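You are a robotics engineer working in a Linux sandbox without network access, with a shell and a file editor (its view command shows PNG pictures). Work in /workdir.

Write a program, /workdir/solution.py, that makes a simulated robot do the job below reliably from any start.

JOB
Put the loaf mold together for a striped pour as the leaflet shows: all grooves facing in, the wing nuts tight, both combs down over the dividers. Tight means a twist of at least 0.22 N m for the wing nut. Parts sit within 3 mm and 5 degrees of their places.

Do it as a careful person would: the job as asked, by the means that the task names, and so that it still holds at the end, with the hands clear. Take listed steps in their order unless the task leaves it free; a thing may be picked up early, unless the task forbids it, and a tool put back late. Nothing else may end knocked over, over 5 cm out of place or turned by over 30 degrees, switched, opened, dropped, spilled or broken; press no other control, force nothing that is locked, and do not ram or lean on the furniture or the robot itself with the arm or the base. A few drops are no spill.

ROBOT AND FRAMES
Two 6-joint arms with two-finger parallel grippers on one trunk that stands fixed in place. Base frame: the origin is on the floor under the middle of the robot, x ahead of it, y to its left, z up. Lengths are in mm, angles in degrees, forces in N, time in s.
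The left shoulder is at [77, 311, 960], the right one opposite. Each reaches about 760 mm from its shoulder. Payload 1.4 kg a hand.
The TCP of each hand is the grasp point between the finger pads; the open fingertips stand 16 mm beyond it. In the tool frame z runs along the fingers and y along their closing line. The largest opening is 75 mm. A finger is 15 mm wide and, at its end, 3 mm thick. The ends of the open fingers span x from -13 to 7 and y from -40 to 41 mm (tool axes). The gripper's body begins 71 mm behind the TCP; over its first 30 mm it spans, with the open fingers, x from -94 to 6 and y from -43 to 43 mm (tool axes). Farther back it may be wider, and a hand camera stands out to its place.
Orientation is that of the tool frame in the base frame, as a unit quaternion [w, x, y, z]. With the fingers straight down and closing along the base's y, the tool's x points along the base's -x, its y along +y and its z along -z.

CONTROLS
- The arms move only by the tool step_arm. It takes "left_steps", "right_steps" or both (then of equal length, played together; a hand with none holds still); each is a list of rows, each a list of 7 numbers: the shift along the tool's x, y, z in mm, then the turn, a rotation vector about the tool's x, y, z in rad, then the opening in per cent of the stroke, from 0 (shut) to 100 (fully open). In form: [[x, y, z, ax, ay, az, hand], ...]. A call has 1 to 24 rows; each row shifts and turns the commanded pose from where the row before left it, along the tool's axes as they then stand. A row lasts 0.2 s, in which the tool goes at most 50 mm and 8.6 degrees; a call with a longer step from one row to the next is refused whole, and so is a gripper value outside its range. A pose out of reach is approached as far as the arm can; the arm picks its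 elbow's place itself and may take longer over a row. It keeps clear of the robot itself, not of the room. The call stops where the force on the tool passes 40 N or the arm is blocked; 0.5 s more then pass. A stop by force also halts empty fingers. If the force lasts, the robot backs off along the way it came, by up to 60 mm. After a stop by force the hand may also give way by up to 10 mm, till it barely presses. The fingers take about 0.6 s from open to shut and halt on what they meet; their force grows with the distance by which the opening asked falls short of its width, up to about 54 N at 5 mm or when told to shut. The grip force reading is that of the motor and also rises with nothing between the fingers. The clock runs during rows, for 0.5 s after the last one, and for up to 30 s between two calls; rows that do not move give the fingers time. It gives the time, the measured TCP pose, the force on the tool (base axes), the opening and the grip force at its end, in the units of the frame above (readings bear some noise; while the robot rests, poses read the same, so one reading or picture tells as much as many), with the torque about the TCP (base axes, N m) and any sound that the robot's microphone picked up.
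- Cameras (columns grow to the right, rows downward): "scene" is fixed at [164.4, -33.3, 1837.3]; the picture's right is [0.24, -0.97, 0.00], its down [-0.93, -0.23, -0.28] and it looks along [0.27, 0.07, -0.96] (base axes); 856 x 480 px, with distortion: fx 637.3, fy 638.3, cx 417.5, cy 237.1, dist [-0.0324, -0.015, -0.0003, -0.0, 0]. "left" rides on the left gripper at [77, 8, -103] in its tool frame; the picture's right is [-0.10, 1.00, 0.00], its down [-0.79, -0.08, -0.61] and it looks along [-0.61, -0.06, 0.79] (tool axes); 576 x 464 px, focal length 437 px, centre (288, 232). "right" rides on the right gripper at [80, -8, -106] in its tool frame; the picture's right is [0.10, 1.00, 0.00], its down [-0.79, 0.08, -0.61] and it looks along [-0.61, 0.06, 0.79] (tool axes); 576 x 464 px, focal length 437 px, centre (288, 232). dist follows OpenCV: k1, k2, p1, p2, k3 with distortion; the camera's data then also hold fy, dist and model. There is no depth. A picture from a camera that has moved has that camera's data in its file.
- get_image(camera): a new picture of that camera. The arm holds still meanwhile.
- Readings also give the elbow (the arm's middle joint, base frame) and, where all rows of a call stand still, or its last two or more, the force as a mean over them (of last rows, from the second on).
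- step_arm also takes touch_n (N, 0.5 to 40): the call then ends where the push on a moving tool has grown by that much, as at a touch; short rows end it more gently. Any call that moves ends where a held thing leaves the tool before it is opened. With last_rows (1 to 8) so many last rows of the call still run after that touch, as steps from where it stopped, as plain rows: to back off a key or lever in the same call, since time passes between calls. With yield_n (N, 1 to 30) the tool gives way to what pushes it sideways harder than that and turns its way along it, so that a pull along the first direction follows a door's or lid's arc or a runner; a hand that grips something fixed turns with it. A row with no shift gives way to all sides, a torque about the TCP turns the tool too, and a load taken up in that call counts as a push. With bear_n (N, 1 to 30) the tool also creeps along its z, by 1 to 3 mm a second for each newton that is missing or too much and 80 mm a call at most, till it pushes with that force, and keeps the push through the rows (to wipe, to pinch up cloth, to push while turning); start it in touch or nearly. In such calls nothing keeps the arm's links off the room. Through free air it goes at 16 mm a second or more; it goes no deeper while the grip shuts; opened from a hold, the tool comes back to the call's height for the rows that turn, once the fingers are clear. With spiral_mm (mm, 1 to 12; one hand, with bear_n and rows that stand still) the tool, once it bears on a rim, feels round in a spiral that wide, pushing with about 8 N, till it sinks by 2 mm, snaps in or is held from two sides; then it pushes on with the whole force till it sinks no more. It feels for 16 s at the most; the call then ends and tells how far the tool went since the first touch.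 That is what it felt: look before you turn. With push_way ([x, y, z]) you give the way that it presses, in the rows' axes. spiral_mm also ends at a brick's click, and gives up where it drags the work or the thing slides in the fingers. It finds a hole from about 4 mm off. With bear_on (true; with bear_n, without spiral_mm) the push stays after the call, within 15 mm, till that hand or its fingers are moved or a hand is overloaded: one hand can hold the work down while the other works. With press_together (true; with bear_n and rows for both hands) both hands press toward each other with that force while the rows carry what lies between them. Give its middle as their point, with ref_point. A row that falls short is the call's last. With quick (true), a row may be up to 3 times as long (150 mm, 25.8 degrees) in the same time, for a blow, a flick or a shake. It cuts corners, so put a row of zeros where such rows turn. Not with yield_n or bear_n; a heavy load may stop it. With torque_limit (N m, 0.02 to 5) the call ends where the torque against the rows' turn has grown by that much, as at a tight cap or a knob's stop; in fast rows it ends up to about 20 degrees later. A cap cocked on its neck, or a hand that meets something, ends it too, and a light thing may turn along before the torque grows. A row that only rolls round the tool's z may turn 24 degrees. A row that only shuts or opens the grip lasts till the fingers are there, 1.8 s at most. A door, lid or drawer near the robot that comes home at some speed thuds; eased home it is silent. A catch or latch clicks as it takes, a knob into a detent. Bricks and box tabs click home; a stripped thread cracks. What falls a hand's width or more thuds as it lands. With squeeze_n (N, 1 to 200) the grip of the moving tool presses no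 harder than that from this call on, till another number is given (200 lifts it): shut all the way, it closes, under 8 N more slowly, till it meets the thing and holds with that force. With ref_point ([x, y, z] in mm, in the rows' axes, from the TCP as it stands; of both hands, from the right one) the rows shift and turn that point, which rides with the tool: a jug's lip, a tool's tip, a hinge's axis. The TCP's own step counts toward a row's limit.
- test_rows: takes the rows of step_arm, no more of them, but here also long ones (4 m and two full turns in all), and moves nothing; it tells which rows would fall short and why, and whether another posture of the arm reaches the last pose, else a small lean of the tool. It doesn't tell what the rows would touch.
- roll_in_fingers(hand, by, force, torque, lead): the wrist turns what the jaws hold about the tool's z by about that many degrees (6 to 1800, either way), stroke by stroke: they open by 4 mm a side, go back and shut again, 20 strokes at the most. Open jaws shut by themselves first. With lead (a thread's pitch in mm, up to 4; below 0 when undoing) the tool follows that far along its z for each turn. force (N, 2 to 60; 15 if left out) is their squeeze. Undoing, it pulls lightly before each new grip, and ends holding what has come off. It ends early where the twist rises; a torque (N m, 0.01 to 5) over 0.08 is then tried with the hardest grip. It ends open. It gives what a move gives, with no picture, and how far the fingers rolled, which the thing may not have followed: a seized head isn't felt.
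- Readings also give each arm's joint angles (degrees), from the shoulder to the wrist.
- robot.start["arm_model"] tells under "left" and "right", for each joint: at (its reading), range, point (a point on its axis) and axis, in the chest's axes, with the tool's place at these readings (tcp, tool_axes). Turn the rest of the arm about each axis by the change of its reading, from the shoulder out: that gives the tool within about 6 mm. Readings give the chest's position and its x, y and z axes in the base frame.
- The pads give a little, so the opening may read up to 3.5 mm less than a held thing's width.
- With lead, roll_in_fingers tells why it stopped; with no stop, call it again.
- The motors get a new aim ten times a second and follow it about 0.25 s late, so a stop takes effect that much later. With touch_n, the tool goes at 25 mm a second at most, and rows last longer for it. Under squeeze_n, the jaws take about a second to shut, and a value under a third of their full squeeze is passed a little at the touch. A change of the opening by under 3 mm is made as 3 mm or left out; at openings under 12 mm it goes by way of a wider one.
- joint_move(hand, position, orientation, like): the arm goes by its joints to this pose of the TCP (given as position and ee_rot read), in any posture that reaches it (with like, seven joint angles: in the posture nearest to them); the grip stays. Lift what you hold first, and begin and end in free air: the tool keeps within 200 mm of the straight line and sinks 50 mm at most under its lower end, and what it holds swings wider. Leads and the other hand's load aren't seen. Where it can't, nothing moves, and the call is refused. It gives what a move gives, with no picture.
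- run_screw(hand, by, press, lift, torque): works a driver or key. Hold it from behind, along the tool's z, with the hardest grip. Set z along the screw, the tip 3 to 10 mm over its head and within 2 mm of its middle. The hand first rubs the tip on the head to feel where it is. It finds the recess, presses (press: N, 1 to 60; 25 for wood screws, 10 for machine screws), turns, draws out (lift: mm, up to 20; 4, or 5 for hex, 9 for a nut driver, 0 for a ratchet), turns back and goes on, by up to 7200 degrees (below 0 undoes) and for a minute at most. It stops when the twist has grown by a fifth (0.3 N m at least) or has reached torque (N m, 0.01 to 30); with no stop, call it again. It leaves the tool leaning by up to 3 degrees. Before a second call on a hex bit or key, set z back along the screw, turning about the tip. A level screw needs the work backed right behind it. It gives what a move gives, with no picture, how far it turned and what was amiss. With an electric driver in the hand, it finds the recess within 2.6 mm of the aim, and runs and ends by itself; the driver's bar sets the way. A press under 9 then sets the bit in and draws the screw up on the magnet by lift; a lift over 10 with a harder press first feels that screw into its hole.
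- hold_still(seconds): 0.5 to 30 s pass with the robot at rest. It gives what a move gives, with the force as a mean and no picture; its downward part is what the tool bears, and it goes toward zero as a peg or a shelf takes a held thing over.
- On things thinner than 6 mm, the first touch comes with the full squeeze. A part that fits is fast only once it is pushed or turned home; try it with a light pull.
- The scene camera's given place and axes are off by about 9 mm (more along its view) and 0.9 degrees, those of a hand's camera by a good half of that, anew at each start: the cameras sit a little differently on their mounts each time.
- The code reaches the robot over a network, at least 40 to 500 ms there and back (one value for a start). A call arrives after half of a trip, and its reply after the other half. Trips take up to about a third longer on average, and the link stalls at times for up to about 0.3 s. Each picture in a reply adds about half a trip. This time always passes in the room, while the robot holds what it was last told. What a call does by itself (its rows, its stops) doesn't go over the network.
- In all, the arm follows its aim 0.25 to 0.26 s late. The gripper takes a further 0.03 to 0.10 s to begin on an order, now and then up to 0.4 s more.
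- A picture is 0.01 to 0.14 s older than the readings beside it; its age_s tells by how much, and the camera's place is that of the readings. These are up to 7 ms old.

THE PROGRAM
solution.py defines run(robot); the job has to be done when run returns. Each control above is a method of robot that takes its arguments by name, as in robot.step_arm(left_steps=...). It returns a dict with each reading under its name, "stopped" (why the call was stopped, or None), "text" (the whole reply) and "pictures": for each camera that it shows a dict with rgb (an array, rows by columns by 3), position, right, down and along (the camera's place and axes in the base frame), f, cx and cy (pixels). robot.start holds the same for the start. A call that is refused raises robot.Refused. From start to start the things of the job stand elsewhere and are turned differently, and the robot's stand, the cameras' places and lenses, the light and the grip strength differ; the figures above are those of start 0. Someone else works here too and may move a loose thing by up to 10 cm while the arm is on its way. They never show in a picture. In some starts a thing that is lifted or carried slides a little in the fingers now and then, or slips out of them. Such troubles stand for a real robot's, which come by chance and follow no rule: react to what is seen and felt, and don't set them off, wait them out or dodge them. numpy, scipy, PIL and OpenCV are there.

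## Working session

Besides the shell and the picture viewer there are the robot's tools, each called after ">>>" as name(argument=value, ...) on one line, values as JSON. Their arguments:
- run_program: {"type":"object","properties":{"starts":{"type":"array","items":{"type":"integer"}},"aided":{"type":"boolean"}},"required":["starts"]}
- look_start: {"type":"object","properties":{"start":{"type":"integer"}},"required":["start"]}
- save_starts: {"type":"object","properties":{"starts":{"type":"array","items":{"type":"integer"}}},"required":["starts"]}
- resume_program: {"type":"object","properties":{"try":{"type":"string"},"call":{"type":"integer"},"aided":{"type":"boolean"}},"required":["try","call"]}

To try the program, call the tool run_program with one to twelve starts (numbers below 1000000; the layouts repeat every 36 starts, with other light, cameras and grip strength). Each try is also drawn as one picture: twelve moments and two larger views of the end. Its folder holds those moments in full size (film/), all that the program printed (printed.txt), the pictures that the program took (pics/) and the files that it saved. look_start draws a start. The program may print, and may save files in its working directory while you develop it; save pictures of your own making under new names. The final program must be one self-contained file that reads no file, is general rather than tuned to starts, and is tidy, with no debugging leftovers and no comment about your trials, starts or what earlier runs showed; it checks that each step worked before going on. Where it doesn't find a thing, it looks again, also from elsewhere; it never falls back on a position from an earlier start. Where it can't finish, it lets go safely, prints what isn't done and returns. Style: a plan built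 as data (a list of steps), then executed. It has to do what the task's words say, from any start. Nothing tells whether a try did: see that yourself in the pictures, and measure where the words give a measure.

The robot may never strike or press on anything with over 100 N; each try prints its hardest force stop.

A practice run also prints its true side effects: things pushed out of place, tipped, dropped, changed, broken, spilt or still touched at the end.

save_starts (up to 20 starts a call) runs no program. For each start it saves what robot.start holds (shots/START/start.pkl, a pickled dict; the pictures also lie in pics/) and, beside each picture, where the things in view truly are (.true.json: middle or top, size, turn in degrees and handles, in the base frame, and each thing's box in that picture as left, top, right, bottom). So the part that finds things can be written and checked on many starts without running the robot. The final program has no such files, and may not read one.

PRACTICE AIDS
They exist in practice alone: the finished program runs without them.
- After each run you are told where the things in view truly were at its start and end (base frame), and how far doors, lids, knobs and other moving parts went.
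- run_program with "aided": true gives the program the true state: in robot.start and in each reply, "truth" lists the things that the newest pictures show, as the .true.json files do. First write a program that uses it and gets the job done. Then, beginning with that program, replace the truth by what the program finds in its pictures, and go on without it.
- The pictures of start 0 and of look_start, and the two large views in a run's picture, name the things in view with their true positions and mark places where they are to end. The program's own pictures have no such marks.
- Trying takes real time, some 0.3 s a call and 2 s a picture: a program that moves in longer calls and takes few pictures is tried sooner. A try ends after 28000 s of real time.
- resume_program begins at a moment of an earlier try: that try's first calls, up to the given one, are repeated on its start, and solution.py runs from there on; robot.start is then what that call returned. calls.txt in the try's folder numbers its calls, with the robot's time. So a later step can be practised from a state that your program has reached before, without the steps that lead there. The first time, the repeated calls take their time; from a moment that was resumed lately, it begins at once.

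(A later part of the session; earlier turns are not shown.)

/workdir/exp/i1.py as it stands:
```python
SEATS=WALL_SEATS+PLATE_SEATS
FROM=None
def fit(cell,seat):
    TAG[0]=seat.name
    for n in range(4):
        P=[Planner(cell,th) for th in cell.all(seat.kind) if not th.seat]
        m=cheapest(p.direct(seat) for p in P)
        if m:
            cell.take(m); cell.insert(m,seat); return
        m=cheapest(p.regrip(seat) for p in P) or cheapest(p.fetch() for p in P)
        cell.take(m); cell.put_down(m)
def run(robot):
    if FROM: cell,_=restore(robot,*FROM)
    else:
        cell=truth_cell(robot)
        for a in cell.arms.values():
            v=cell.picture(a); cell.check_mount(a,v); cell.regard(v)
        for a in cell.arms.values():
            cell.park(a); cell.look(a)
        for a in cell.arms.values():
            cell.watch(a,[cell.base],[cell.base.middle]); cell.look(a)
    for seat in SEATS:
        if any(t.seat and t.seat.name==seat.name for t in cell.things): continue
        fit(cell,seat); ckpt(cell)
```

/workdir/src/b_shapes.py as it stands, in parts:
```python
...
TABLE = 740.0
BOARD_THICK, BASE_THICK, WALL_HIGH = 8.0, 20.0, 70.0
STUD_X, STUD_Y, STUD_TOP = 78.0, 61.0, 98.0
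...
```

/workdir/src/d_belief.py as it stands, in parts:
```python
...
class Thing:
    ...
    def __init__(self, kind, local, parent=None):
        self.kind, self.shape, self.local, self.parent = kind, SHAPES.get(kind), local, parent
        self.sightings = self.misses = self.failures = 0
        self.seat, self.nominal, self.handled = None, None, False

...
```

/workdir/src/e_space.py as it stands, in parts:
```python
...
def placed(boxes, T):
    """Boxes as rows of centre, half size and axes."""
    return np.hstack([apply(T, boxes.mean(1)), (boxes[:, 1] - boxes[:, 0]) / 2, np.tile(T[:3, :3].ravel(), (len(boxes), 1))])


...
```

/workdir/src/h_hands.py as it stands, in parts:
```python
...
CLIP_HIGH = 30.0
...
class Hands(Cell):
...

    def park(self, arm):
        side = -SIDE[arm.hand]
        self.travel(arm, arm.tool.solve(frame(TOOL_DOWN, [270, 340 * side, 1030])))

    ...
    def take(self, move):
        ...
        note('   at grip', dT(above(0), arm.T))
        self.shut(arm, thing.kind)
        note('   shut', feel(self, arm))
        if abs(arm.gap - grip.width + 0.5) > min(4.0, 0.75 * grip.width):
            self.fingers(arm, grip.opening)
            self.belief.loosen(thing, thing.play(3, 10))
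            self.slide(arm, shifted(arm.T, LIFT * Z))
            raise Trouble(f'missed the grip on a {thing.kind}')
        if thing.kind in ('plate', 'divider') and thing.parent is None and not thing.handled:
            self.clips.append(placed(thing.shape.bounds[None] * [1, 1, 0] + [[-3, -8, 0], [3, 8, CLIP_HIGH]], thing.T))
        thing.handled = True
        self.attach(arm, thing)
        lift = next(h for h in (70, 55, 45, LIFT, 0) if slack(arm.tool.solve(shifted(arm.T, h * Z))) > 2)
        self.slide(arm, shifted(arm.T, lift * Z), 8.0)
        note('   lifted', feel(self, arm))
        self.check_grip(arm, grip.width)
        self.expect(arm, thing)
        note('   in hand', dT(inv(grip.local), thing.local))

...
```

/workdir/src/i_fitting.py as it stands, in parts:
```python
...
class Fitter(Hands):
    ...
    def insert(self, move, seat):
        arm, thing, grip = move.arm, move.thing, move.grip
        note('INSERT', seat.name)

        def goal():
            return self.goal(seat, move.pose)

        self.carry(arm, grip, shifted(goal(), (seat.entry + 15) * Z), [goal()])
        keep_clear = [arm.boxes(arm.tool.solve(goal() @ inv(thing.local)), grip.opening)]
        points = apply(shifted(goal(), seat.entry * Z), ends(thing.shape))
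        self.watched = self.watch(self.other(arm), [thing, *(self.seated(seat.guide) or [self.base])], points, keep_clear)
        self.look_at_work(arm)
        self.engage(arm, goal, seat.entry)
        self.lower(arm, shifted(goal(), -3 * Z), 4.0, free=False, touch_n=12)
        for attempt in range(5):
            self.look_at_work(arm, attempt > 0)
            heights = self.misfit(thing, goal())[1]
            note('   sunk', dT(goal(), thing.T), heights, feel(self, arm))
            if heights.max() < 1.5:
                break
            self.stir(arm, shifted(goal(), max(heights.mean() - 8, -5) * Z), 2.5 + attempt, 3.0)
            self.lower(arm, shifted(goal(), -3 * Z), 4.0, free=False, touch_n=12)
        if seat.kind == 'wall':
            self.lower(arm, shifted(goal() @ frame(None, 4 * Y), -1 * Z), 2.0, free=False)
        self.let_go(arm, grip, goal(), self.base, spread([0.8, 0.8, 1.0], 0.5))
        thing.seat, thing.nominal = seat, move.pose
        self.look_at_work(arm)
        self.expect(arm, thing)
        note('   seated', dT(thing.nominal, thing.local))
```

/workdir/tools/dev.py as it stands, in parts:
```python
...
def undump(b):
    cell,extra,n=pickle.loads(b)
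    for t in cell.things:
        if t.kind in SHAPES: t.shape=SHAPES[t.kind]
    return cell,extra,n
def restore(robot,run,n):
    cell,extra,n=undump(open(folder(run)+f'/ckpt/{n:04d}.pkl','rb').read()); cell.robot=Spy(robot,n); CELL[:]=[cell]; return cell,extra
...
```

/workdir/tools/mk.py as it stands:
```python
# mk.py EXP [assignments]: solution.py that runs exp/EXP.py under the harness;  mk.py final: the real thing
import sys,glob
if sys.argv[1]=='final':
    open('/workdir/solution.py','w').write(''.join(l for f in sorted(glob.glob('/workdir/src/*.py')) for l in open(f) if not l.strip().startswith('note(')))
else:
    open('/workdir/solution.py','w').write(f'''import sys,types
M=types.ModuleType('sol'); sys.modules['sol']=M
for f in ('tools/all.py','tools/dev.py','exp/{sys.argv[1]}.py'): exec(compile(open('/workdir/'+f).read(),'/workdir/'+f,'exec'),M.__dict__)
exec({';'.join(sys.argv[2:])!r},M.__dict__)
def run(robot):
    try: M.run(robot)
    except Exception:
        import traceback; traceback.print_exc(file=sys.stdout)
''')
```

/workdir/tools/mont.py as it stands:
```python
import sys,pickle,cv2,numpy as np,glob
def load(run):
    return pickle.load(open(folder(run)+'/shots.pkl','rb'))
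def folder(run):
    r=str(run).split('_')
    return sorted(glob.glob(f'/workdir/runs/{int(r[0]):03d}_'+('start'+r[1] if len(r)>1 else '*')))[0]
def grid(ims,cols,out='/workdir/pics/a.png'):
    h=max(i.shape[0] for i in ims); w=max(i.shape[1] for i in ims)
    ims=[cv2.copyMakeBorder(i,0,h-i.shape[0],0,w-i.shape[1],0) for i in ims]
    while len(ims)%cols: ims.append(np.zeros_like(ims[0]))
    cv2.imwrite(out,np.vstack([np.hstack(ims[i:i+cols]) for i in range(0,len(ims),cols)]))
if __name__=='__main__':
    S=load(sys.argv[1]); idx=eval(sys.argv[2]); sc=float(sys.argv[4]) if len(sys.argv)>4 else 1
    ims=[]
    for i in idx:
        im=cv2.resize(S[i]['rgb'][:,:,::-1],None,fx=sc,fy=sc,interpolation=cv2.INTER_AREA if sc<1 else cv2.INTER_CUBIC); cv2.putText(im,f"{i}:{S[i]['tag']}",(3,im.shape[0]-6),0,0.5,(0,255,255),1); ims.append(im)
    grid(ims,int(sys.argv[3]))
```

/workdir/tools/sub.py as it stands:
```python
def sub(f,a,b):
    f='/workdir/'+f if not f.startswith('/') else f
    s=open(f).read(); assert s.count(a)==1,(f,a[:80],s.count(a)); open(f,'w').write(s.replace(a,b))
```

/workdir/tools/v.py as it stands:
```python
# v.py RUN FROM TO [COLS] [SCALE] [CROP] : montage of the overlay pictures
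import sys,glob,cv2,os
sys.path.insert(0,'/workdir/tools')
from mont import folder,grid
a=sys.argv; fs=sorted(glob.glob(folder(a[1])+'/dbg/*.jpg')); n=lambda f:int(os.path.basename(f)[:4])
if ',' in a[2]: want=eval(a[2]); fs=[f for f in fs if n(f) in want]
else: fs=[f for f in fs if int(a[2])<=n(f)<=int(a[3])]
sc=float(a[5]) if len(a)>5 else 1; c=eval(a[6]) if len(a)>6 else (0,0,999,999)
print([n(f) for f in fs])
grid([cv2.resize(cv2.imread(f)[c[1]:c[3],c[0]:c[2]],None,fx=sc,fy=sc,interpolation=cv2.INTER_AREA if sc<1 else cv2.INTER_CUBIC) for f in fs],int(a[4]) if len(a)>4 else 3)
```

>>> run_program(starts=[8], aided=true)

```text
start 8: the program ran to its end; ended at 165 s after 130 calls; force stops 0; side effects: none; picture: runs/015_start8/film.png
truly, at the start (base frame, mm): mold base middle [439.0, 12.0, 789.0], turned -83.0 degrees; long wall middle [384.0, 439.0, 780.0], turned -164.0 degrees; grooved end plate middle [449.0, 256.0, 783.0], turned -87.0 degrees; long wall middle [381.0, 326.0, 783.0], turned 3.0 degrees; grooved end plate middle [320.0, 250.0, 783.0], turned -87.0 degrees; divider middle [420.0, -210.0, 790.0], turned 0.0 degrees; divider middle [420.0, -250.0, 790.0], turned 0.0 degrees; divider middle [420.0, -290.0, 790.0], turned 0.0 degrees; spacer comb middle [435.0, -347.0, 767.0], turned -90.0 degrees; spacer comb middle [434.0, -392.0, 767.0], turned -90.0 degrees; wing nut middle [272.0, -79.0, 747.0], turned 137.0 degrees; wing nut middle [205.0, -440.0, 747.0], turned -155.0 degrees; wing nut middle [215.0, -221.0, 747.0], turned 67.0 degrees; wing nut middle [309.0, -484.0, 747.0], turned 174.0 degrees; mold wall board middle [382.0, 298.0, 750.0], turned -87.0 degrees; mold divider board middle [395.0, -307.0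, 754.0], turned -90.0 degrees
truly, at the end (base frame, mm): mold base middle [439.0, 12.0, 789.0], turned -83.0 degrees; long wall middle [379.0, 4.0, 796.0], turned 97.0 degrees; grooved end plate middle [449.0, 256.0, 783.0], turned -87.0 degrees; long wall middle [499.0, 19.0, 796.0], turned -83.0 degrees; grooved end plate middle [339.0, 268.0, 783.0], turned -4.0 degrees; divider middle [420.0, -210.0, 790.0], turned 0.0 degrees; divider middle [420.0, -250.0, 790.0], turned 0.0 degrees; divider middle [420.0, -290.0, 790.0], turned 0.0 degrees; spacer comb middle [435.0, -347.0, 767.0], turned -90.0 degrees; spacer comb middle [434.0, -392.0, 767.0], turned -90.0 degrees; wing nut middle [272.0, -79.0, 747.0], turned 137.0 degrees; wing nut middle [215.0, -221.0, 747.0], turned 67.0 degrees; wing nut middle [309.0, -484.0, 747.0], turned 174.0 degrees; mold wall board middle [382.0, 298.0, 750.0], turned -87.0 degrees; loaf mold leaflet middle [688.0, -31.0, 873.0], turned -100.0 degrees; mold divider board middle [395.0, -307.0, 754.0], turned -90.0 degrees
Traceback (most recent call last):
  File "solution.py", line 6, in run
    try: M.run(robot)
         ~~~~~^^^^^^^
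  File "/workdir/exp/i1.py", line 24, in run
    fit(cell,seat); ckpt(cell)
    ~~~^^^^^^^^^^^
  File "/workdir/exp/i1.py", line 9, in fit
    cell.take(m); cell.insert(m,seat); return
    ~~~~~~~~~^^^
  File "/workdir/src/h_hands.py", line 166, in take
    self.check_grip(arm, grip.width)
    ~~~~~~~~~~~~~~~^^^^^^^^^^^^^^^^^
  File "/workdir/src/h_hands.py", line 131, in check_grip
    raise Lost(thing)
sol.Lost: lost sight of a plate
```

```bash
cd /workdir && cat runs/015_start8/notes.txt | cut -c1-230
```

```text
[10] TAKE wall left [382.63 443.57 780.77] lean 10 cost 2.6
[17]    at grip [-0.13  0.07 -0.63  0.04 -0.16  0.12]
[18]    shut p[378.9 441.2 804.8] aim-read[-2.   1.2 -2.5] F[-0.1  0.7  1.9] M[-0.14  0.17 -0.02] gap 21.7 g 59.7 
[19]    lifted p[376.5 440.8 874.5] aim-read[5.1 3.7 9.8] F[ 0.4  0.6 -4.1] M[-0.01  0.04 -0.02] gap 21.7 g 60.1 
[20]    in hand [-0.42 -0.11  0.83  0.04 -0.14 -0.45]
[20] INSERT long wall 1
[29]    line up [ 0.24  0.75 79.69 -0.06 -0.25 -0.14] 1.03
[31]    line up [ 0.32  0.01 79.83 -0.04 -0.11 -0.11] 0.38
[33]    engage [ 0.13 -0.2  73.99 -0.12  0.16  0.21] [-3.7  -4.31] p[378.4  10.5 892.5] aim-read[ 3.4 -1.9  6.5] F[ 0.4 -0.6 -3. ] M[0.04 0.01 0.02] gap 21.7 g 59.8 
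[35]    sunk [-0.34 -0.35  1.34 -0.07  0.16  0.27] [1.63 1.04] p[378.5  10.1 819.9] aim-read[ 2.7 -3.2  1.8] F[-0.5 -0.1 -0.7] M[ 0.12  0.09 -0.03] gap 21.7 g 59.8 
[39]    sunk [-0.78 -0.77  1.63 -0.22  0.28  0.22] [2.16 1.11] p[378.6   9.8 820.2] aim-read[ 2.8 -3.1  1.6] F[-1.   0.2  0.2] M[0.32 0.08 0.  ] gap 21.7 g 60.0 
[43]    sunk [-1.15 -0.97  1.49 -0.12  0.24  0.14] [1.94 1.04] p[378.9   9.4 820.1] aim-read[ 2.1 -2.9  2. ] F[0.2 1.6 0.3] M[-0.12  0.06  0.02] gap 21.7 g 60.3 
[47]    sunk [-0.93 -1.1   1.46 -0.3   0.33  0.1 ] [2.07 0.85] p[378.8   9.7 820. ] aim-read[ 1.3 -3.8  2. ] F[ 1.2 -0.4  0.1] M[ 0.13  0.08 -0.03] gap 21.7 g 60.5 
[51]    sunk [-1.01 -0.82  1.63 -0.27  0.4   0.17] [2.37 0.88] p[378.6   9.5 820.2] aim-read[ 3.2 -1.8  1.6] F[-0.8  0.6  0.7] M[-0.12  0.06 -0.08] gap 21.7 g 60.0 
[60]    seated [-0.62 -0.55  0.91 -0.11 -0.07  0.48]
[60] checkpoint long wall 1
[60] TAKE wall left [381.71 326.7  782.83] lean 32 cost 4.5
[67]    at grip [ 0.02  0.24 -0.73  0.16 -0.03 -0.1 ]
[68]    shut p[377.7 326.6 807.4] aim-read[-1.4 -1.7 -2.5] F[-2.1  0.1  1.5] M[-0.05 -0.13 -0.04] gap 21.8 g 59.9 
[69]    lifted p[373.6 324.4 876.4] aim-read[ 9.   0.7 11.1] F[ 0.3  0.1 -4. ] M[-0.02 -0.01  0.  ] gap 21.8 g 60.0 
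[70]    in hand [-0.42  0.07  0.32 -0.03  0.11  0.05]
[70] INSERT long wall 2
[72]    follow wall 0.86 [ 0.6   0.03 -4.1  -0.01 -0.31 -0.22]
[78]    line up [-1.04  0.55 83.39  0.21  0.12 -0.02] 1.19
[80]    line up [-0.42  1.2  81.96  0.22  0.12 -0.15] 1.53
[82]    line up [-1.05  0.25 79.44 -0.    0.24  0.12] 1.15
[84]    line up [-0.31 -0.43 80.4  -0.08  0.04  0.02] 0.55
[86]    engage [-0.18  1.19 73.98  0.13 -0.2   0.01] [-4.38 -3.65] p[500.3  23.4 897.6] aim-read[ 1.6 -4.7 14.1] F[ 0.8 -0.3 -3.5] M[ 0.05  0.   -0.01] gap 21.7 g 60.3 
[88]    sunk [-0.61 -0.18 60.56  0.27 -0.05 -0.07] [60.46 60.66] p[498.7  23.5 884.2] aim-read[0. 0. 0.] F[-0.3  0.1 -2.5] M[ 0.    0.   -0.02] gap 21.7 g 60.2 stopped in row 9 (left hand): the force on the tool changed by as much
[92]    sunk [-0.18  0.04  2.06  0.11  0.35 -0.08] [2.72 1.41] p[499.2  22.4 825.7] aim-read[ 3.9 -2.9  5.3] F[-0.6  1.3 -1.3] M[-0.15  0.01 -0.01] gap 21.7 g 59.5 
[96]    sunk [ 0.46  0.96  1.23  0.21 -0.05  0.07] [1.15 1.32] p[500.1  22.3 824.8] aim-read[ 4.8 -1.4  6.7] F[-1.4  1.9 -2.3] M[-0.17 -0.03 -0.02] gap 21.7 g 60.4 
[103]    seated [-0.1  -0.12  0.5  -0.2  -0.02 -0.12]
[103] checkpoint long wall 2
[103] TAKE plate left [320.04 250.44 782.84] lean 4 cost 6.3
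[110]    at grip [ 0.47  0.25 -0.57 -0.02  0.19  0.01]
[111]    shut p[314.8 250.8 808. ] aim-read[-1.4 -1.2 -2.3] F[-0.2 -0.3 -0.7] M[ 0.05  0.   -0.02] gap 11.3 g 59.8 
[112]    lifted p[315.5 250.1 878. ] aim-read[ 1.4 -0.8  3.2] F[-0.6 -0.3 -0.8] M[ 0.02 -0.02  0.01] gap 11.3 g 59.6 
[113]    in hand [-1.31  0.18 -0.26  0.4   0.35 -0.12]
[113] PUT plate [320.23 239.75 748.  ]
[117]    down [-0.2   0.15 -0.6   0.13  0.01  0.3 ] p[318.9 234.  808. ] aim-read[-0.9 -1.1 -2.5] F[-1.3  1.2  1.4] M[ 0.19 -0.05  0.02] gap 11.3 g 60.0 
[121] TAKE plate left [320.33 240.37 783.18] lean 8 cost 2.7
[128]    at grip [-0.23 -1.05  0.69  0.01 -0.08 -0.17]
[129]    shut p[320.7 244.6 807.7] aim-read[-0.7  0.8 -1.5] F[-0.4  0.   0.2] M[ 0.07 -0.02  0.01] gap 11.3 g 59.8 
[130]    lifted p[322.5 244.1 877. ] aim-read[0. 0. 0.] F[0.  0.  0.2] M[-0.01 -0.05  0.01] gap 0.0 g 42.2 stopped in row 9 (left hand): the held thing left the tool; the commanded pose is now the measured one
```

View /workdir/runs/015_start8/film.png

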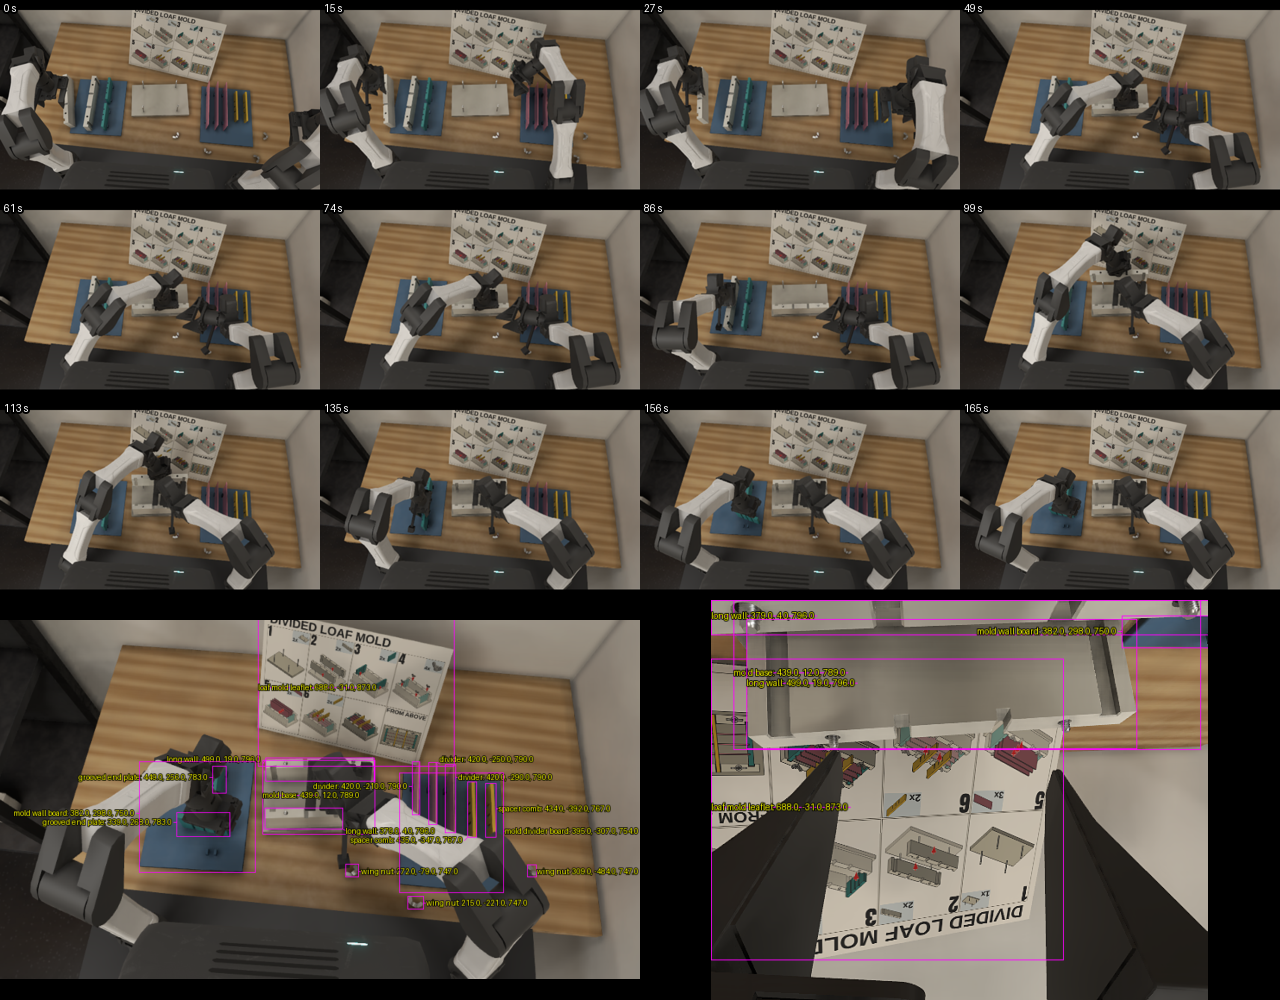

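```bash
cd /workdir && python - <<'E'
exec(open('/workdir/tools/sub.py').read())
sub('src/b_shapes.py',"8.0, 20.0, 70.0","8.0, 21.0, 70.0")
sub('src/h_hands.py',"""        if thing.kind in ('plate', 'divider') and thing.parent is None and not thing.handled:
            self.clips.append(placed(thing.shape.bounds[None] * [1, 1, 0] + [[-3, -8, 0], [3, 8, CLIP_HIGH]], thing.T))
        thing.handled = True
""","")
sub('src/d_belief.py',"self.seat, self.nominal, self.handled = None, None, False","self.seat = self.nominal = None")
sub('src/h_hands.py',"""    def park(self, arm):""","""    def mark_clips(self):
        \"\"\"The clips that hold plates and dividers upright stay behind when these are taken.\"\"\"
        self.clips = [placed(thing.shape.bounds[None] * [1, 1, 0] + [[-3, -8, 0], [3, 8, CLIP_HIGH]], thing.T)
                      for thing in self.all('plate') + self.all('divider')]

    def park(self, arm):""")
sub('tools/dev.py',"    return cell\ndef tell","    cell.mark_clips()\n    return cell\ndef tell")
sub('src/i_fitting.py',"if heights.max() < 1.5:","if heights.max() < 1.8:")
E
python tools/mk.py i1 "SEATS=WALL_SEATS+PLATE_SEATS+DIVIDER_SEATS+COMB_SEATS"
```

```text
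(no output)
```

>>> run_program(starts=[7,9,17], aided=true)

```text
start 7: the program ran to its end; ended at 126 s after 103 calls; force stops 0; side effects: none; picture: runs/016_start7/film.png
truly, at the start (base frame, mm): mold base middle [436.0, 16.0, 789.0], turned -93.0 degrees; long wall middle [472.0, 475.0, 780.0], turned 26.0 degrees; grooved end plate middle [498.0, 275.0, 783.0], turned -82.0 degrees; long wall middle [437.0, 330.0, 783.0], turned -173.0 degrees; grooved end plate middle [369.0, 257.0, 783.0], turned -82.0 degrees; divider middle [456.0, -213.0, 790.0], turned 0.0 degrees; divider middle [456.0, -253.0, 790.0], turned 0.0 degrees; divider middle [456.0, -293.0, 790.0], turned 0.0 degrees; spacer comb middle [471.0, -350.0, 767.0], turned -90.0 degrees; spacer comb middle [471.0, -395.0, 767.0], turned -90.0 degrees; wing nut middle [282.0, -390.0, 749.0], turned -27.0 degrees; wing nut middle [265.0, -168.0, 747.0], turned -96.0 degrees; wing nut middle [354.0, -454.0, 747.0], turned -93.0 degrees; wing nut middle [407.0, -179.0, 747.0], turned 40.0 degrees; mold divider board middle [431.0, -310.0, 754.0], turned -90.0 degrees; mold wall board middle [428.0, 310.0, 750.0], turned -82.0 degrees
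truly, at the end (base frame, mm): mold base middle [436.0, 16.0, 789.0], turned -93.0 degrees; long wall middle [497.0, 13.0, 796.0], turned -93.0 degrees; grooved end plate middle [498.0, 275.0, 783.0], turned -82.0 degrees; long wall middle [374.0, 19.0, 796.0], turned 87.0 degrees; grooved end plate middle [392.0, 313.0, 783.0], turned -31.0 degrees; divider middle [456.0, -213.0, 790.0], turned 0.0 degrees; divider middle [456.0, -253.0, 790.0], turned 0.0 degrees; divider middle [456.0, -293.0, 790.0], turned 0.0 degrees; spacer comb middle [471.0, -350.0, 767.0], turned -90.0 degrees; spacer comb middle [471.0, -395.0, 767.0], turned -90.0 degrees; wing nut middle [282.0, -390.0, 749.0], turned -27.0 degrees; wing nut middle [265.0, -168.0, 747.0], turned -96.0 degrees; wing nut middle [354.0, -454.0, 747.0], turned -93.0 degrees; wing nut middle [407.0, -179.0, 747.0], turned 40.0 degrees; mold wall board middle [428.0, 310.0, 750.0], turned -82.0 degrees; loaf mold leaflet middle [708.0, -77.0, 873.0], turned -91.0 degrees
Traceback (most recent call last):
  File "/workdir/src/h_hands.py", line 176, in carry
    self.reach(arm, T @ inv(thing.local), None, [pose @ inv(thing.local) for pose in onward])
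    ~~~~~~~~~~^^^^^^^^^^^^^^^^^^^^^^^^^^^^^^^^^^^^^^^^^^^^^^^^^^^^^^^^^^^^^^^^^^^^^^^^^^^^^^^
  File "/workdir/src/h_hands.py", line 38, in reach
    self.travel(arm, goals[0], opening, without)
    ~~~~~~~~~~~^^^^^^^^^^^^^^^^^^^^^^^^^^^^^^^^^
  File "/workdir/src/f_cell.py", line 174, in travel
    raise Trouble(f'the {arm.hand} arm stopped: {stopped}')
sol.Trouble: the left arm stopped: stopped in row 8 (left hand): the held thing left the tool; the commanded pose is now the measured one

During handling of the above exception, another exception occurred:

Traceback (most recent call last):
  File "solution.py", line 6, in run
    try: M.run(robot)
         ~~~~~^^^^^^^
  File "/workdir/exp/i1.py", line 24, in run
    fit(cell,seat); ckpt(cell)
    ~~~^^^^^^^^^^^
  File "/workdir/exp/i1.py", line 11, in fit
    cell.take(m); cell.put_down(m)
                  ~~~~~~~~~~~~~^^^
  File "/workdir/src/h_hands.py", line 196, in put_down
    self.carry(arm, move.grip, shifted(move.pose, LIFT * Z), [move.pose])
    ~~~~~~~~~~^^^^^^^^^^^^^^^^^^^^^^^^^^^^^^^^^^^^^^^^^^^^^^^^^^^^^^^^^^^
  File "/workdir/src/h_hands.py", line 178, in carry
    self.check_grip(arm, grip.width)
    ~~~~~~~~~~~~~~~^^^^^^^^^^^^^^^^^
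  File "/workdir/src/h_hands.py", line 136, in check_grip
    raise Lost(thing)
sol.Lost: lost sight of a plate

start 9: the program ran to its end; ended at 464 s after 359 calls; force stops 0; side effects: none; picture: runs/016_start9/film.png
truly, at the start (base frame, mm): mold base middle [427.0, 71.0, 789.0], turned -88.0 degrees; long wall middle [373.0, 574.0, 780.0], turned 33.0 degrees; grooved end plate middle [444.0, 359.0, 783.0], turned -89.0 degrees; long wall middle [346.0, 402.0, 783.0], turned 0.0 degrees; grooved end plate middle [314.0, 357.0, 783.0], turned -89.0 degrees; divider middle [406.0, -113.0, 790.0], turned 0.0 degrees; divider middle [406.0, -153.0, 790.0], turned 0.0 degrees; divider middle [406.0, -193.0, 790.0], turned 0.0 degrees; spacer comb middle [421.0, -250.0, 767.0], turned -90.0 degrees; spacer comb middle [421.0, -295.0, 767.0], turned -90.0 degrees; wing nut middle [216.0, -364.0, 747.0], turned -169.0 degrees; wing nut middle [197.0, -148.0, 747.0], turned 80.0 degrees; wing nut middle [315.0, -248.0, 755.0], turned -172.0 degrees; wing nut middle [213.0, 7.0, 747.0], turned 124.0 degrees; mold divider board middle [381.0, -210.0, 754.0], turned -90.0 degrees; mold wall board middle [379.0, 403.0, 750.0], turned -89.0 degrees
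truly, at the end (base frame, mm): mold base middle [427.0, 71.0, 789.0], turned -88.0 degrees; long wall middle [367.0, 68.0, 796.0], turned 92.0 degrees; grooved end plate middle [432.0, -37.0, 796.0], turned -88.0 degrees; long wall middle [489.0, 72.0, 796.0], turned -88.0 degrees; grooved end plate middle [424.0, 177.0, 796.0], turned 92.0 degrees; divider middle [428.0, 71.0, 803.0], turned -88.0 degrees; divider middle [453.0, 72.0, 803.0], turned 92.0 degrees; divider middle [404.0, 71.0, 803.0], turned 92.0 degrees; spacer comb middle [427.0, 103.0, 842.0], turned -89.0 degrees; spacer comb middle [431.0, 37.0, 842.0], turned -88.0 degrees; wing nut middle [197.0, -148.0, 747.0], turned 80.0 degrees; wing nut middle [318.0, -247.0, 755.0], turned -172.0 degrees; wing nut middle [213.0, 7.0, 747.0], turned 124.0 degrees; mold wall board middle [379.0, 403.0, 750.0], turned -89.0 degrees; loaf mold leaflet middle [660.0, 152.0, 873.0], turned -95.0 degrees; mold divider board middle [381.0, -210.0, 754.0], turned -90.0 degrees

start 17: the program ran to its end; ended at 439 s after 354 calls; force stops 0; side effects: none; picture: runs/016_start17/film.png
truly, at the start (base frame, mm): mold base middle [413.0, -24.0, 789.0], turned -96.0 degrees; long wall middle [482.0, 480.0, 775.0], turned 152.0 degrees; grooved end plate middle [444.0, 220.0, 783.0], turned -94.0 degrees; long wall middle [384.0, 297.0, 783.0], turned -4.0 degrees; grooved end plate middle [314.0, 228.0, 783.0], turned -94.0 degrees; divider middle [401.0, -213.0, 790.0], turned 1.0 degrees; divider middle [401.0, -253.0, 790.0], turned 1.0 degrees; divider middle [402.0, -293.0, 790.0], turned 1.0 degrees; spacer comb middle [417.0, -349.0, 767.0], turned -89.0 degrees; spacer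 comb middle [418.0, -394.0, 767.0], turned -89.0 degrees; wing nut middle [190.0, -269.0, 747.0], turned -93.0 degrees; wing nut middle [233.0, 24.0, 747.0], turned -138.0 degrees; wing nut middle [196.0, -114.0, 747.0], turned 142.0 degrees; wing nut middle [309.0, -427.0, 755.0], turned -89.0 degrees; mold divider board middle [377.0, -310.0, 754.0], turned -89.0 degrees; mold wall board middle [382.0, 269.0, 750.0], turned -94.0 degrees
truly, at the end (base frame, mm): mold base middle [413.0, -24.0, 789.0], turned -96.0 degrees; long wall middle [353.0, -19.0, 796.0], turned 84.0 degrees; grooved end plate middle [404.0, -131.0, 796.0], turned -96.0 degrees; long wall middle [475.0, -32.0, 796.0], turned -96.0 degrees; grooved end plate middle [426.0, 81.0, 796.0], turned 84.0 degrees; divider middle [440.0, -27.0, 803.0], turned 84.0 degrees; divider middle [390.0, -23.0, 803.0], turned 84.0 degrees; divider middle [415.0, -26.0, 803.0], turned 84.0 degrees; spacer comb middle [418.0, 8.0, 842.0], turned -96.0 degrees; spacer comb middle [412.0, -59.0, 842.0], turned -96.0 degrees; wing nut middle [190.0, -269.0, 747.0], turned -93.0 degrees; wing nut middle [233.0, 24.0, 747.0], turned -138.0 degrees; wing nut middle [196.0, -114.0, 747.0], turned 142.0 degrees; loaf mold leaflet middle [653.0, -43.0, 873.0], turned -90.0 degrees; mold wall board middle [382.0, 269.0, 750.0], turned -94.0 degrees; mold divider board middle [377.0, -310.0, 754.0], turned -89.0 degrees
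```

```bash
cd /workdir; ls runs | tail -3; cat runs/016_start7/notes.txt | cut -c1-170 | tail -n +12
```

```text
016_start17
016_start7
016_start9
[39]    sunk [ 0.82  0.57  1.03  0.06  0.02 -0.09] [1.07 0.98] p[375.2  26.3 820.4] aim-read[ 1.4 -5.1  1.7] F[ 0.8 -1.  -0.9] M[ 0.26  0.02 -0.01] gap 21.9 g 57.2 
[46]    seated [ 0.71 -0.31  0.49 -0.23 -0.07  0.08]
[46] checkpoint long wall 1
[46] TAKE wall left [472.39 477.24 779.75] lean 35 cost 4.8
[53]    at grip [ 0.19  0.49 -0.18  0.03  0.13 -0.1 ]
[54]    shut p[469.  478.4 803.9] aim-read[-2.1  0.2 -3.3] F[-0.5  0.5  1.4] M[-0.07  0.08 -0.11] gap 21.6 g 56.7 
[55]    lifted p[463.8 476.2 869.8] aim-read[ 9.   4.2 17.5] F[-0.5  0.  -3.5] M[ 0.    0.02 -0.03] gap 21.6 g 57.2 
[56]    in hand [-0.53 -0.12 -0.13 -0.01  0.04  0.01]
[56] INSERT long wall 2
[65]    line up [-1.81  0.62 81.26  0.12  0.52  0.11] 1.99
[67]    line up [-1.13  0.53 78.64  0.08  0.36  0.  ] 1.26
[69]    line up [-0.82  0.06 77.86  0.16  0.21 -0.02] 0.83
[71]    line up [-0.04  0.53 82.47 -0.05  0.06 -0.03] 0.59
[73]    engage [ 0.64  0.62 77.28  0.12 -0.17 -0.02] [-0.03  0.58] p[497.4  16.5 897.4] aim-read[ 2.3 -3.  10.7] F[ 1.   0.3 -1.5] M[0.11 0.02 0.  ] gap 21.6 g 56.9 
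[75]    engage [ 0.42  0.31 72.61  0.19  0.03 -0.1 ] [-4.34 -4.44] p[497.   16.5 892.7] aim-read[ 4.5 -0.9 14.3] F[ 1.2 -0.6 -3.6] M[ 0.04  0.02 -0.04] gap 21.6 g 57.3 
[77]    sunk [ 0.57  1.41 63.17  0.61 -0.26 -0.11] [62.69 63.65] p[497.7  16.6 883.3] aim-read[0. 0. 0.] F[-0.2  0.5 -0.9] M[-0.16 -0.02  0.04] gap 21.6 g 57.3 stopped in
[81]    sunk [ 1.07  0.88 62.88  1.03 -0.34  0.16] [62.25 63.51] p[496.7  16.2 883. ] aim-read[0. 0. 0.] F[ 0.4  0.1 -1. ] M[-0.13  0.04  0.03] gap 21.6 g 57.1 stopped in
[85]    sunk [ 0.79  0.22  1.2   0.18 -0.05 -0.16] [1.1  1.29] p[497.1  16.3 821.3] aim-read[ 3.5 -3.3  5.5] F[ 2.1 -0.5 -1.3] M[-0.28  0.04 -0.01] gap 21.6 g 57.2 
[92]    seated [ 0.03  0.34  0.21  0.09 -0.12 -0.04]
[92] checkpoint long wall 2
[92] TAKE plate left [369.22 258.28 783.03] lean 4 cost 6.7
[99]    at grip [-1.84  0.03 -0.36 -0.02 -0.44 -0.  ]
[100]    shut p[366.1 257.7 808.1] aim-read[-3.  -0.5 -2.4] F[-0.4  0.6  1. ] M[-0.03  0.02 -0.01] gap 11.5 g 57.6 
[101]    lifted p[367.2 257.7 877.1] aim-read[ 1.3 -0.7  4.2] F[-0.2  1.  -0.9] M[0.   0.   0.02] gap 11.5 g 57.3 
[102]    in hand [ 0.4  -0.08 -2.88 -0.12  0.07  0.3 ]
[102] PUT plate [387.73 358.4  748.  ]
```

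```bash
cd /workdir && for s in 9 17; do grep -E "INSERT|engage|sunk|seated|follow|PUT" runs/016_start$s/notes.txt | sed -e 's/p\[.*aim-read//' -e 's/gap.*g [0-9.]*//' | cut -c1-150 | tail -n +9; echo; done; grep -i -B1 -A3 "left the tool" runs/016_start7/replies.txt | cut -c1-300 | head -20;  grep -i "sound\|thud\|hear" runs/016_start7/replies.txt | head
```

```text
[92]    sunk [ 0.18 -0.23 60.46  0.05 -1.12  0.18] [58.39 62.54] [0. 0. 0.] F[ 0.9 -0.3 -2.9] M[ 0.01  0.   -0.06] as the tool got
[96]    follow wall 0.97 [ 0.17  0.05 -3.99  0.05 -0.25  0.06]
[96]    sunk [-0.09  0.46 -3.31  0.07  0.07  0.12] [-3.18 -3.45] [ 3.7 -1.3  0.7] F[ 1.9 -1.8  2. ] M[0.4  0.09 0.01]  
[103]    seated [ 0.19  0.99  0.42  0.18  0.05 -0.02]
[113] PUT plate [408.85 462.2  748.  ]
[131] INSERT end plate 1
[143]    engage [ 0.42 -0.31 65.42 -0.01 -0.08  0.13] [-4.64 -4.51] [-0.3 -0.7 -1.1] F[-0.6 -0.9 -2. ] M[-0.01 -0.02 -0.01]  
[145]    sunk [ 0.75 -0.21 -0.18  0.01 -0.31 -0.09] [-0.43  0.07] [-0.7  0.2 -4. ] F[-1.4  0.6  0.6] M[-0.01  0.03  0.  ]  
[151]    seated [ 0.57 -0.72  0.71  0.09 -0.08 -0.01]
[161] INSERT end plate 2
[178]    engage [-0.66 -0.06 66.28  0.01 -0.1   0.06] [-3.8  -3.63] [-1.1 -2.1  1.7] F[ 2.1 -0.9 -0.6] M[ 0.03  0.05 -0.02]  
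[180]    sunk [-1.13 -0.22  0.93  0.21  0.3   0.11] [1.18 0.68] [-0.9 -1.4 -3.5] F[0.8 0.3 0.1] M[0.   0.01 0.01]  
[186]    seated [-1.26  1.42  0.31  0.99  0.02 -0.29]
[197] INSERT divider 1
[207]    engage [-0.69 -0.04 65.62 -0.18  0.05 -0.08] [-4.31 -4.46] [ 0.1 -0.7 -1.8] F[ 0.4  0.  -0.5] M[0.02 0.   0.02]  
[209]    sunk [-1.   -0.13  0.88 -0.13  0.    0.  ] [0.88 0.88] [-0.8 -0.8 -5.7] F[1.5 0.3 2.4] M[ 0.07 -0.01 -0.04]  
[215]    seated [ 0.32  0.76  0.43  0.21 -0.15  0.23]
[225] INSERT divider 2
[242]    engage [ 0.74 -0.23 65.8  -0.12 -0.07  0.08] [-4.31 -4.08] [ 1.2 -1.3 -2. ] F[ 1.6  1.4 -0.1] M[0.01 0.   0.01]  
[244]    sunk [ 0.92 -0.98  1.08  0.01 -0.04  0.07] [1.02 1.14] [-1.2 -1.2 -5. ] F[-0.3 -1.6  1.2] M[-0.15  0.01  0.01]  
[250]    seated [ 0.83 -1.59  0.63 -0.15  0.    0.17]
[260] INSERT divider 3
[271]    engage [-0.28  0.26 63.04 -0.01  0.14 -0.02] [-6.74 -7.18] [0.9 1.  6.1] F[ 1.5  0.2 -0.7] M[-0.05  0.    0.04]  
[273]    sunk [ 0.18  0.54  0.49  0.05 -0.08 -0.11] [0.37 0.61] [-0.7  1.  -4.3] F[0.3 0.  1.7] M[-0.25  0.02 -0.02]  
[279]    seated [ 0.07 -0.73  0.57  0.78  0.03 -0.01]
[289] INSERT comb 1
[306]    engage [ 0.1  -0.8  16.85  0.04  0.09  0.17] [-6.05 -6.25] [-0.9  1.4 -0.7] F[0.9 0.  0.4] M[ 0.01  0.06 -0.02]  
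[308]    sunk [ 0.74  0.91  0.56  0.3  -0.1   0.2 ] [0.46 0.66] [-2.2  0.1 -5.6] F[ 0.5 -0.9  2.7] M[-0.02  0.2   0.01]  
[314]    seated [ 1.24 -1.3   0.67 -0.23 -0.24 -0.22]
[324] INSERT comb 2
[339]    engage [-0.34 -0.33 16.71  0.09 -0.02  0.18] [-6.32 -6.27] [-1.   2.1  0.4] F[ 0.8  0.9 -0.9] M[ 0.02  0.02 -0.03]  
[341]    sunk [-0.32  0.82  2.31  0.4  -0.17  0.08] [2.12 2.49] [-0.2  0.2 -7.2] F[-0.6  0.3  3.9] M[-0.06  0.24 -0.01]  
[345]    sunk [ 0.08  1.2   1.98  0.55 -0.11  0.18] [1.87 2.1 ] [ 0.5 -1.6 -7. ] F[-1.  -1.1  2.3] M[-0.03  0.17  0.05]  
[349]    sunk [ 0.57  1.21  1.7   0.82 -0.18 -0.04] [1.51 1.89] [ 0.7 -1.2 -4.9] F[-0.7  0.   0.8] M[-0.01  0.11  0.  ]  
[353]    sunk [0.63 0.88 1.31 0.59 0.02 0.08] [1.34 1.29] [-0.2 -0.3 -4.6] F[-0.8 -1.   0.2] M[0.02 0.05 0.02]  
[359]    seated [ 2.1  -1.26  0.88 -0.4   0.09 -0.  ]

[82]    engage [-0.5  -0.4  70.7  -0.25  0.19  0.27] [-5.94 -6.66] [ 4.5 -2.3 18.6] F[ 0.9 -1.2 -3.9] M[0.06 0.   0.  ]  
[84]    sunk [ 1.03  0.48  1.06  0.07 -0.12  0.21] [0.83 1.29] [ 5.  -2.   7.5] F[ 0.6 -0.1  0.1] M[ 0.36  0.05 -0.03]  
[91]    seated [1.14 0.11 0.38 0.07 0.   0.12]
[101] PUT plate [364.29 324.05 748.  ]
[119] INSERT end plate 1
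[135]    engage [ 0.34  0.07 66.09  0.05 -0.12 -0.01] [-4.01 -3.82] [-0.7 -1.3 -2.1] F[-0.4  0.3 -0.4] M[-0.01  0.02  0.02]  
[137]    sunk [ 0.97 -0.33  0.12 -0.04 -0.23  0.14] [-0.06  0.31] [-1.5 -0.8 -4.5] F[-0.6 -0.8  2.7] M[0.04 0.1  0.  ]  
[143]    seated [ 0.23 -1.2   1.    0.17 -0.08  0.08]
[153] INSERT end plate 2
[170]    engage [-0.79 -0.32 68.48  0.    0.1   0.24] [-1.44 -1.59] [-1.1 -2.1 -2.9] F[ 2.  -1.7 -0.8] M[0.04 0.02 0.04]  
[172]    engage [-0.57 -0.48 63.33 -0.51  0.03 -0.04] [-6.65 -6.7 ] [ 1.2 -0.6  6.3] F[ 1.6 -1.8 -1. ] M[ 0.02  0.01 -0.01]  
[174]    sunk [-1.44 -0.18  0.47 -0.38  0.08  0.08] [0.54 0.41] [-0.3  0.3 -3.5] F[-0.2  0.   0.1] M[ 0.    0.04 -0.05]  
[180]    seated [-1.35  1.26  0.11  0.64  0.09 -0.21]
[190] INSERT divider 1
[203]    engage [-0.58 -0.22 64.6  -0.01 -0.07 -0.02] [-5.51 -5.3 ] [1.2 0.  2.6] F[ 0.  -0.2 -0.2] M[-0.02  0.01  0.01]  
[205]    sunk [-0.26 -1.29  1.1  -0.19 -0.14 -0.19] [0.88 1.31] [-0.8  0.1 -5.5] F[-1.2 -0.2  2.3] M[-0.28  0.06  0.  ]  
[211]    seated [-1.1  -1.79  0.62 -0.04 -0.19  0.16]
[221] INSERT divider 2
[238]    engage [ 0.36 -0.74 66.34 -0.07 -0.12  0.05] [-3.84 -3.48] [-0.5  0.2 -2.1] F[0.4 0.7 0.3] M[-0.02  0.02 -0.05]  
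[240]    sunk [-0.13 -0.08  1.13 -0.18 -0.1   0.11] [0.98 1.28] [-0.7  0.7 -5.2] F[-0.9 -0.6  3.4] M[-0.26  0.04 -0.05]  
[246]    seated [-1.13 -0.66  0.73 -0.24 -0.05  0.11]
[256] INSERT divider 3
[268]    engage [-0.8   0.1  61.61 -0.01  0.11 -0.07] [-8.22 -8.56] [ 0.8 -0.2  2.4] F[-1.5 -0.5 -1.1] M[ 0.02 -0.01  0.02]  
[270]    sunk [ 1.34 -1.21  1.59 -0.2  -0.31 -0.13] [1.1  2.07] [-1.1 -0.5 -5.5] F[ 0.9 -1.1  1.3] M[ 0.17  0.01 -0.01]  
[274]    sunk [ 0.82 -1.02  1.91 -0.52 -0.34 -0.05] [1.39 2.44] [-0.  -0.  -4.3] F[-0.1  0.7  1.3] M[-0.19  0.   -0.05]  
[278]    sunk [ 1.19 -0.78  2.04 -0.36 -0.29  0.02] [1.58 2.49] [ 0.7 -1.2 -4.3] F[-1.  -0.4  1.3] M[-0.08 -0.01 -0.02]  
[282]    sunk [ 1.53 -1.53  3.89 -0.63 -0.5   0.03] [3.11 4.67] [ 0.1 -0.6 -6.3] F[-0.9 -1.   0.1] M[-0.03  0.02 -0.01]  
[286]    sunk [ 1.23 -0.98  2.19 -0.38 -0.21 -0.03] [1.87 2.52] [ 0.5 -1.2 -4.8] F[-0.7 -0.4  1.5] M[-0.02  0.04  0.03]  
[294]    seated [-0.37 -2.12  0.86 -1.29 -0.09 -0.01]
[304] INSERT comb 1
[317]    engage [-0.05  0.48 18.76  0.21 -0.03  0.07] [-4.28 -4.21] [-0.5  0.9 -0.6] F[0.2 0.8 0.6] M[0.01 0.   0.02]  
[319]    sunk [-0.39 -0.3   0.36 -0.14  0.06  0.01] [0.42 0.3 ] [-0.3  0.4 -5.5] F[ 0.2 -0.7  4.2] M[-0.02  0.14  0.03]  
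[325]    seated [ 0.47 -1.71  0.78 -0.56 -0.02 -0.04]
[335] INSERT comb 2
[346]    engage [ 0.33  0.76 17.41  0.12  0.09 -0.19] [-5.49 -5.68] [-1.4  0.9 -1.9] F[ 0.3  0.6 -0.5] M[-0.03  0.01 -0.01]  
[348]    sunk [ 0.51  0.93  0.62  0.03 -0.23 -0.05] [0.37 0.87] [-1.9 -0.2 -5.4] F[1.6 1.5 2.7] M[ 0.02  0.23 -0.01]  
[354]    seated [ 1.61 -1.68  0.81 -0.16  0.01  0.04]

chest axes: [[1.0, 0.0, 0.0], [0.0, 1.0, 0.0], [0.0, 0.0, 1.0]]
stopped in row 8 (left hand): the held thing left the tool; the commanded pose is now the measured one
```

```bash
cd /workdir && grep -E "INSERT|line up" runs/016_start9/notes.txt | tail -n 22 | cut -c1-100; python tools/v.py 016_start9 325 345 3 0.75
```

```text
[174]    line up [ 0.9  -1.68 72.99 -0.25  0.01  0.01] 1.92
[176]    line up [ 0.03  0.4  74.5   0.03 -0.17  0.01] 0.42
[197] INSERT divider 1
[205]    line up [-0.36  0.37 74.48  0.17 -0.01  0.04] 0.56
[225] INSERT divider 2
[234]    line up [-0.23 -1.14 73.17 -0.01  0.02  0.16] 1.4
[236]    line up [ 0.32 -0.84 72.58 -0.06 -0.07  0.07] 1.0
[238]    line up [-0.44  1.26 71.67  0.12  0.22  0.06] 1.42
[240]    line up [ 0.28  0.54 73.12  0.03 -0.13  0.05] 0.68
[260] INSERT divider 3
[267]    line up [-0.65  1.47 71.84  0.18  0.15  0.26] 1.98
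[269]    line up [ 0.24  0.22 72.74  0.14  0.13  0.18] 0.55
[289] INSERT comb 1
[298]    line up [-1.48 -1.83 22.04 -0.49  0.45  0.12] 2.45
[300]    line up [ 2.45  1.44 29.13  0.29 -0.49 -0.13] 2.92
[302]    line up [ 0.03  0.71 27.6   0.55 -0.01  0.14] 0.85
[304]    line up [ 0.77 -0.55 27.56  0.16 -0.3  -0.19] 1.07
[324] INSERT comb 2
[331]    line up [ 0.74  0.5  26.17 -0.01 -0.15 -0.2 ] 1.03
[333]    line up [ 0.44  1.02 26.09  0.16  0.05  0.15] 1.25
[335]    line up [ 1.09  0.67 26.18  0.11 -0.19 -0.2 ] 1.4
[337]    line up [ 0.03 -0.05 25.83 -0.05  0.06  0.1 ] 0.16Traceback (most recent call last):
  File "/workdir/tools/v.py", line 5, in <module>
    a=sys.argv; fs=sorted(glob.glob(folder(a[1])+'/dbg/*.jpg')); n=lambda f:int(os.path.basename(f)[:4])
                                    ~~~~~~^^^^^^
  File "/workdir/tools/mont.py", line 6, in folder
    return sorted(glob.glob(f'/workdir/runs/{int(r[0]):03d}_'+('start'+r[1] if len(r)>1 else '*')))[0]
           ~~~~~~~~~~~~~~~~~~~~~~~~~~~~~~~~~~~~~~~~~~~~~~~~~~~~~~~~~~~~~~~~~~~~~~~~~~~~~~~~~~~~~~~~^^^
IndexError: list index out of range
```

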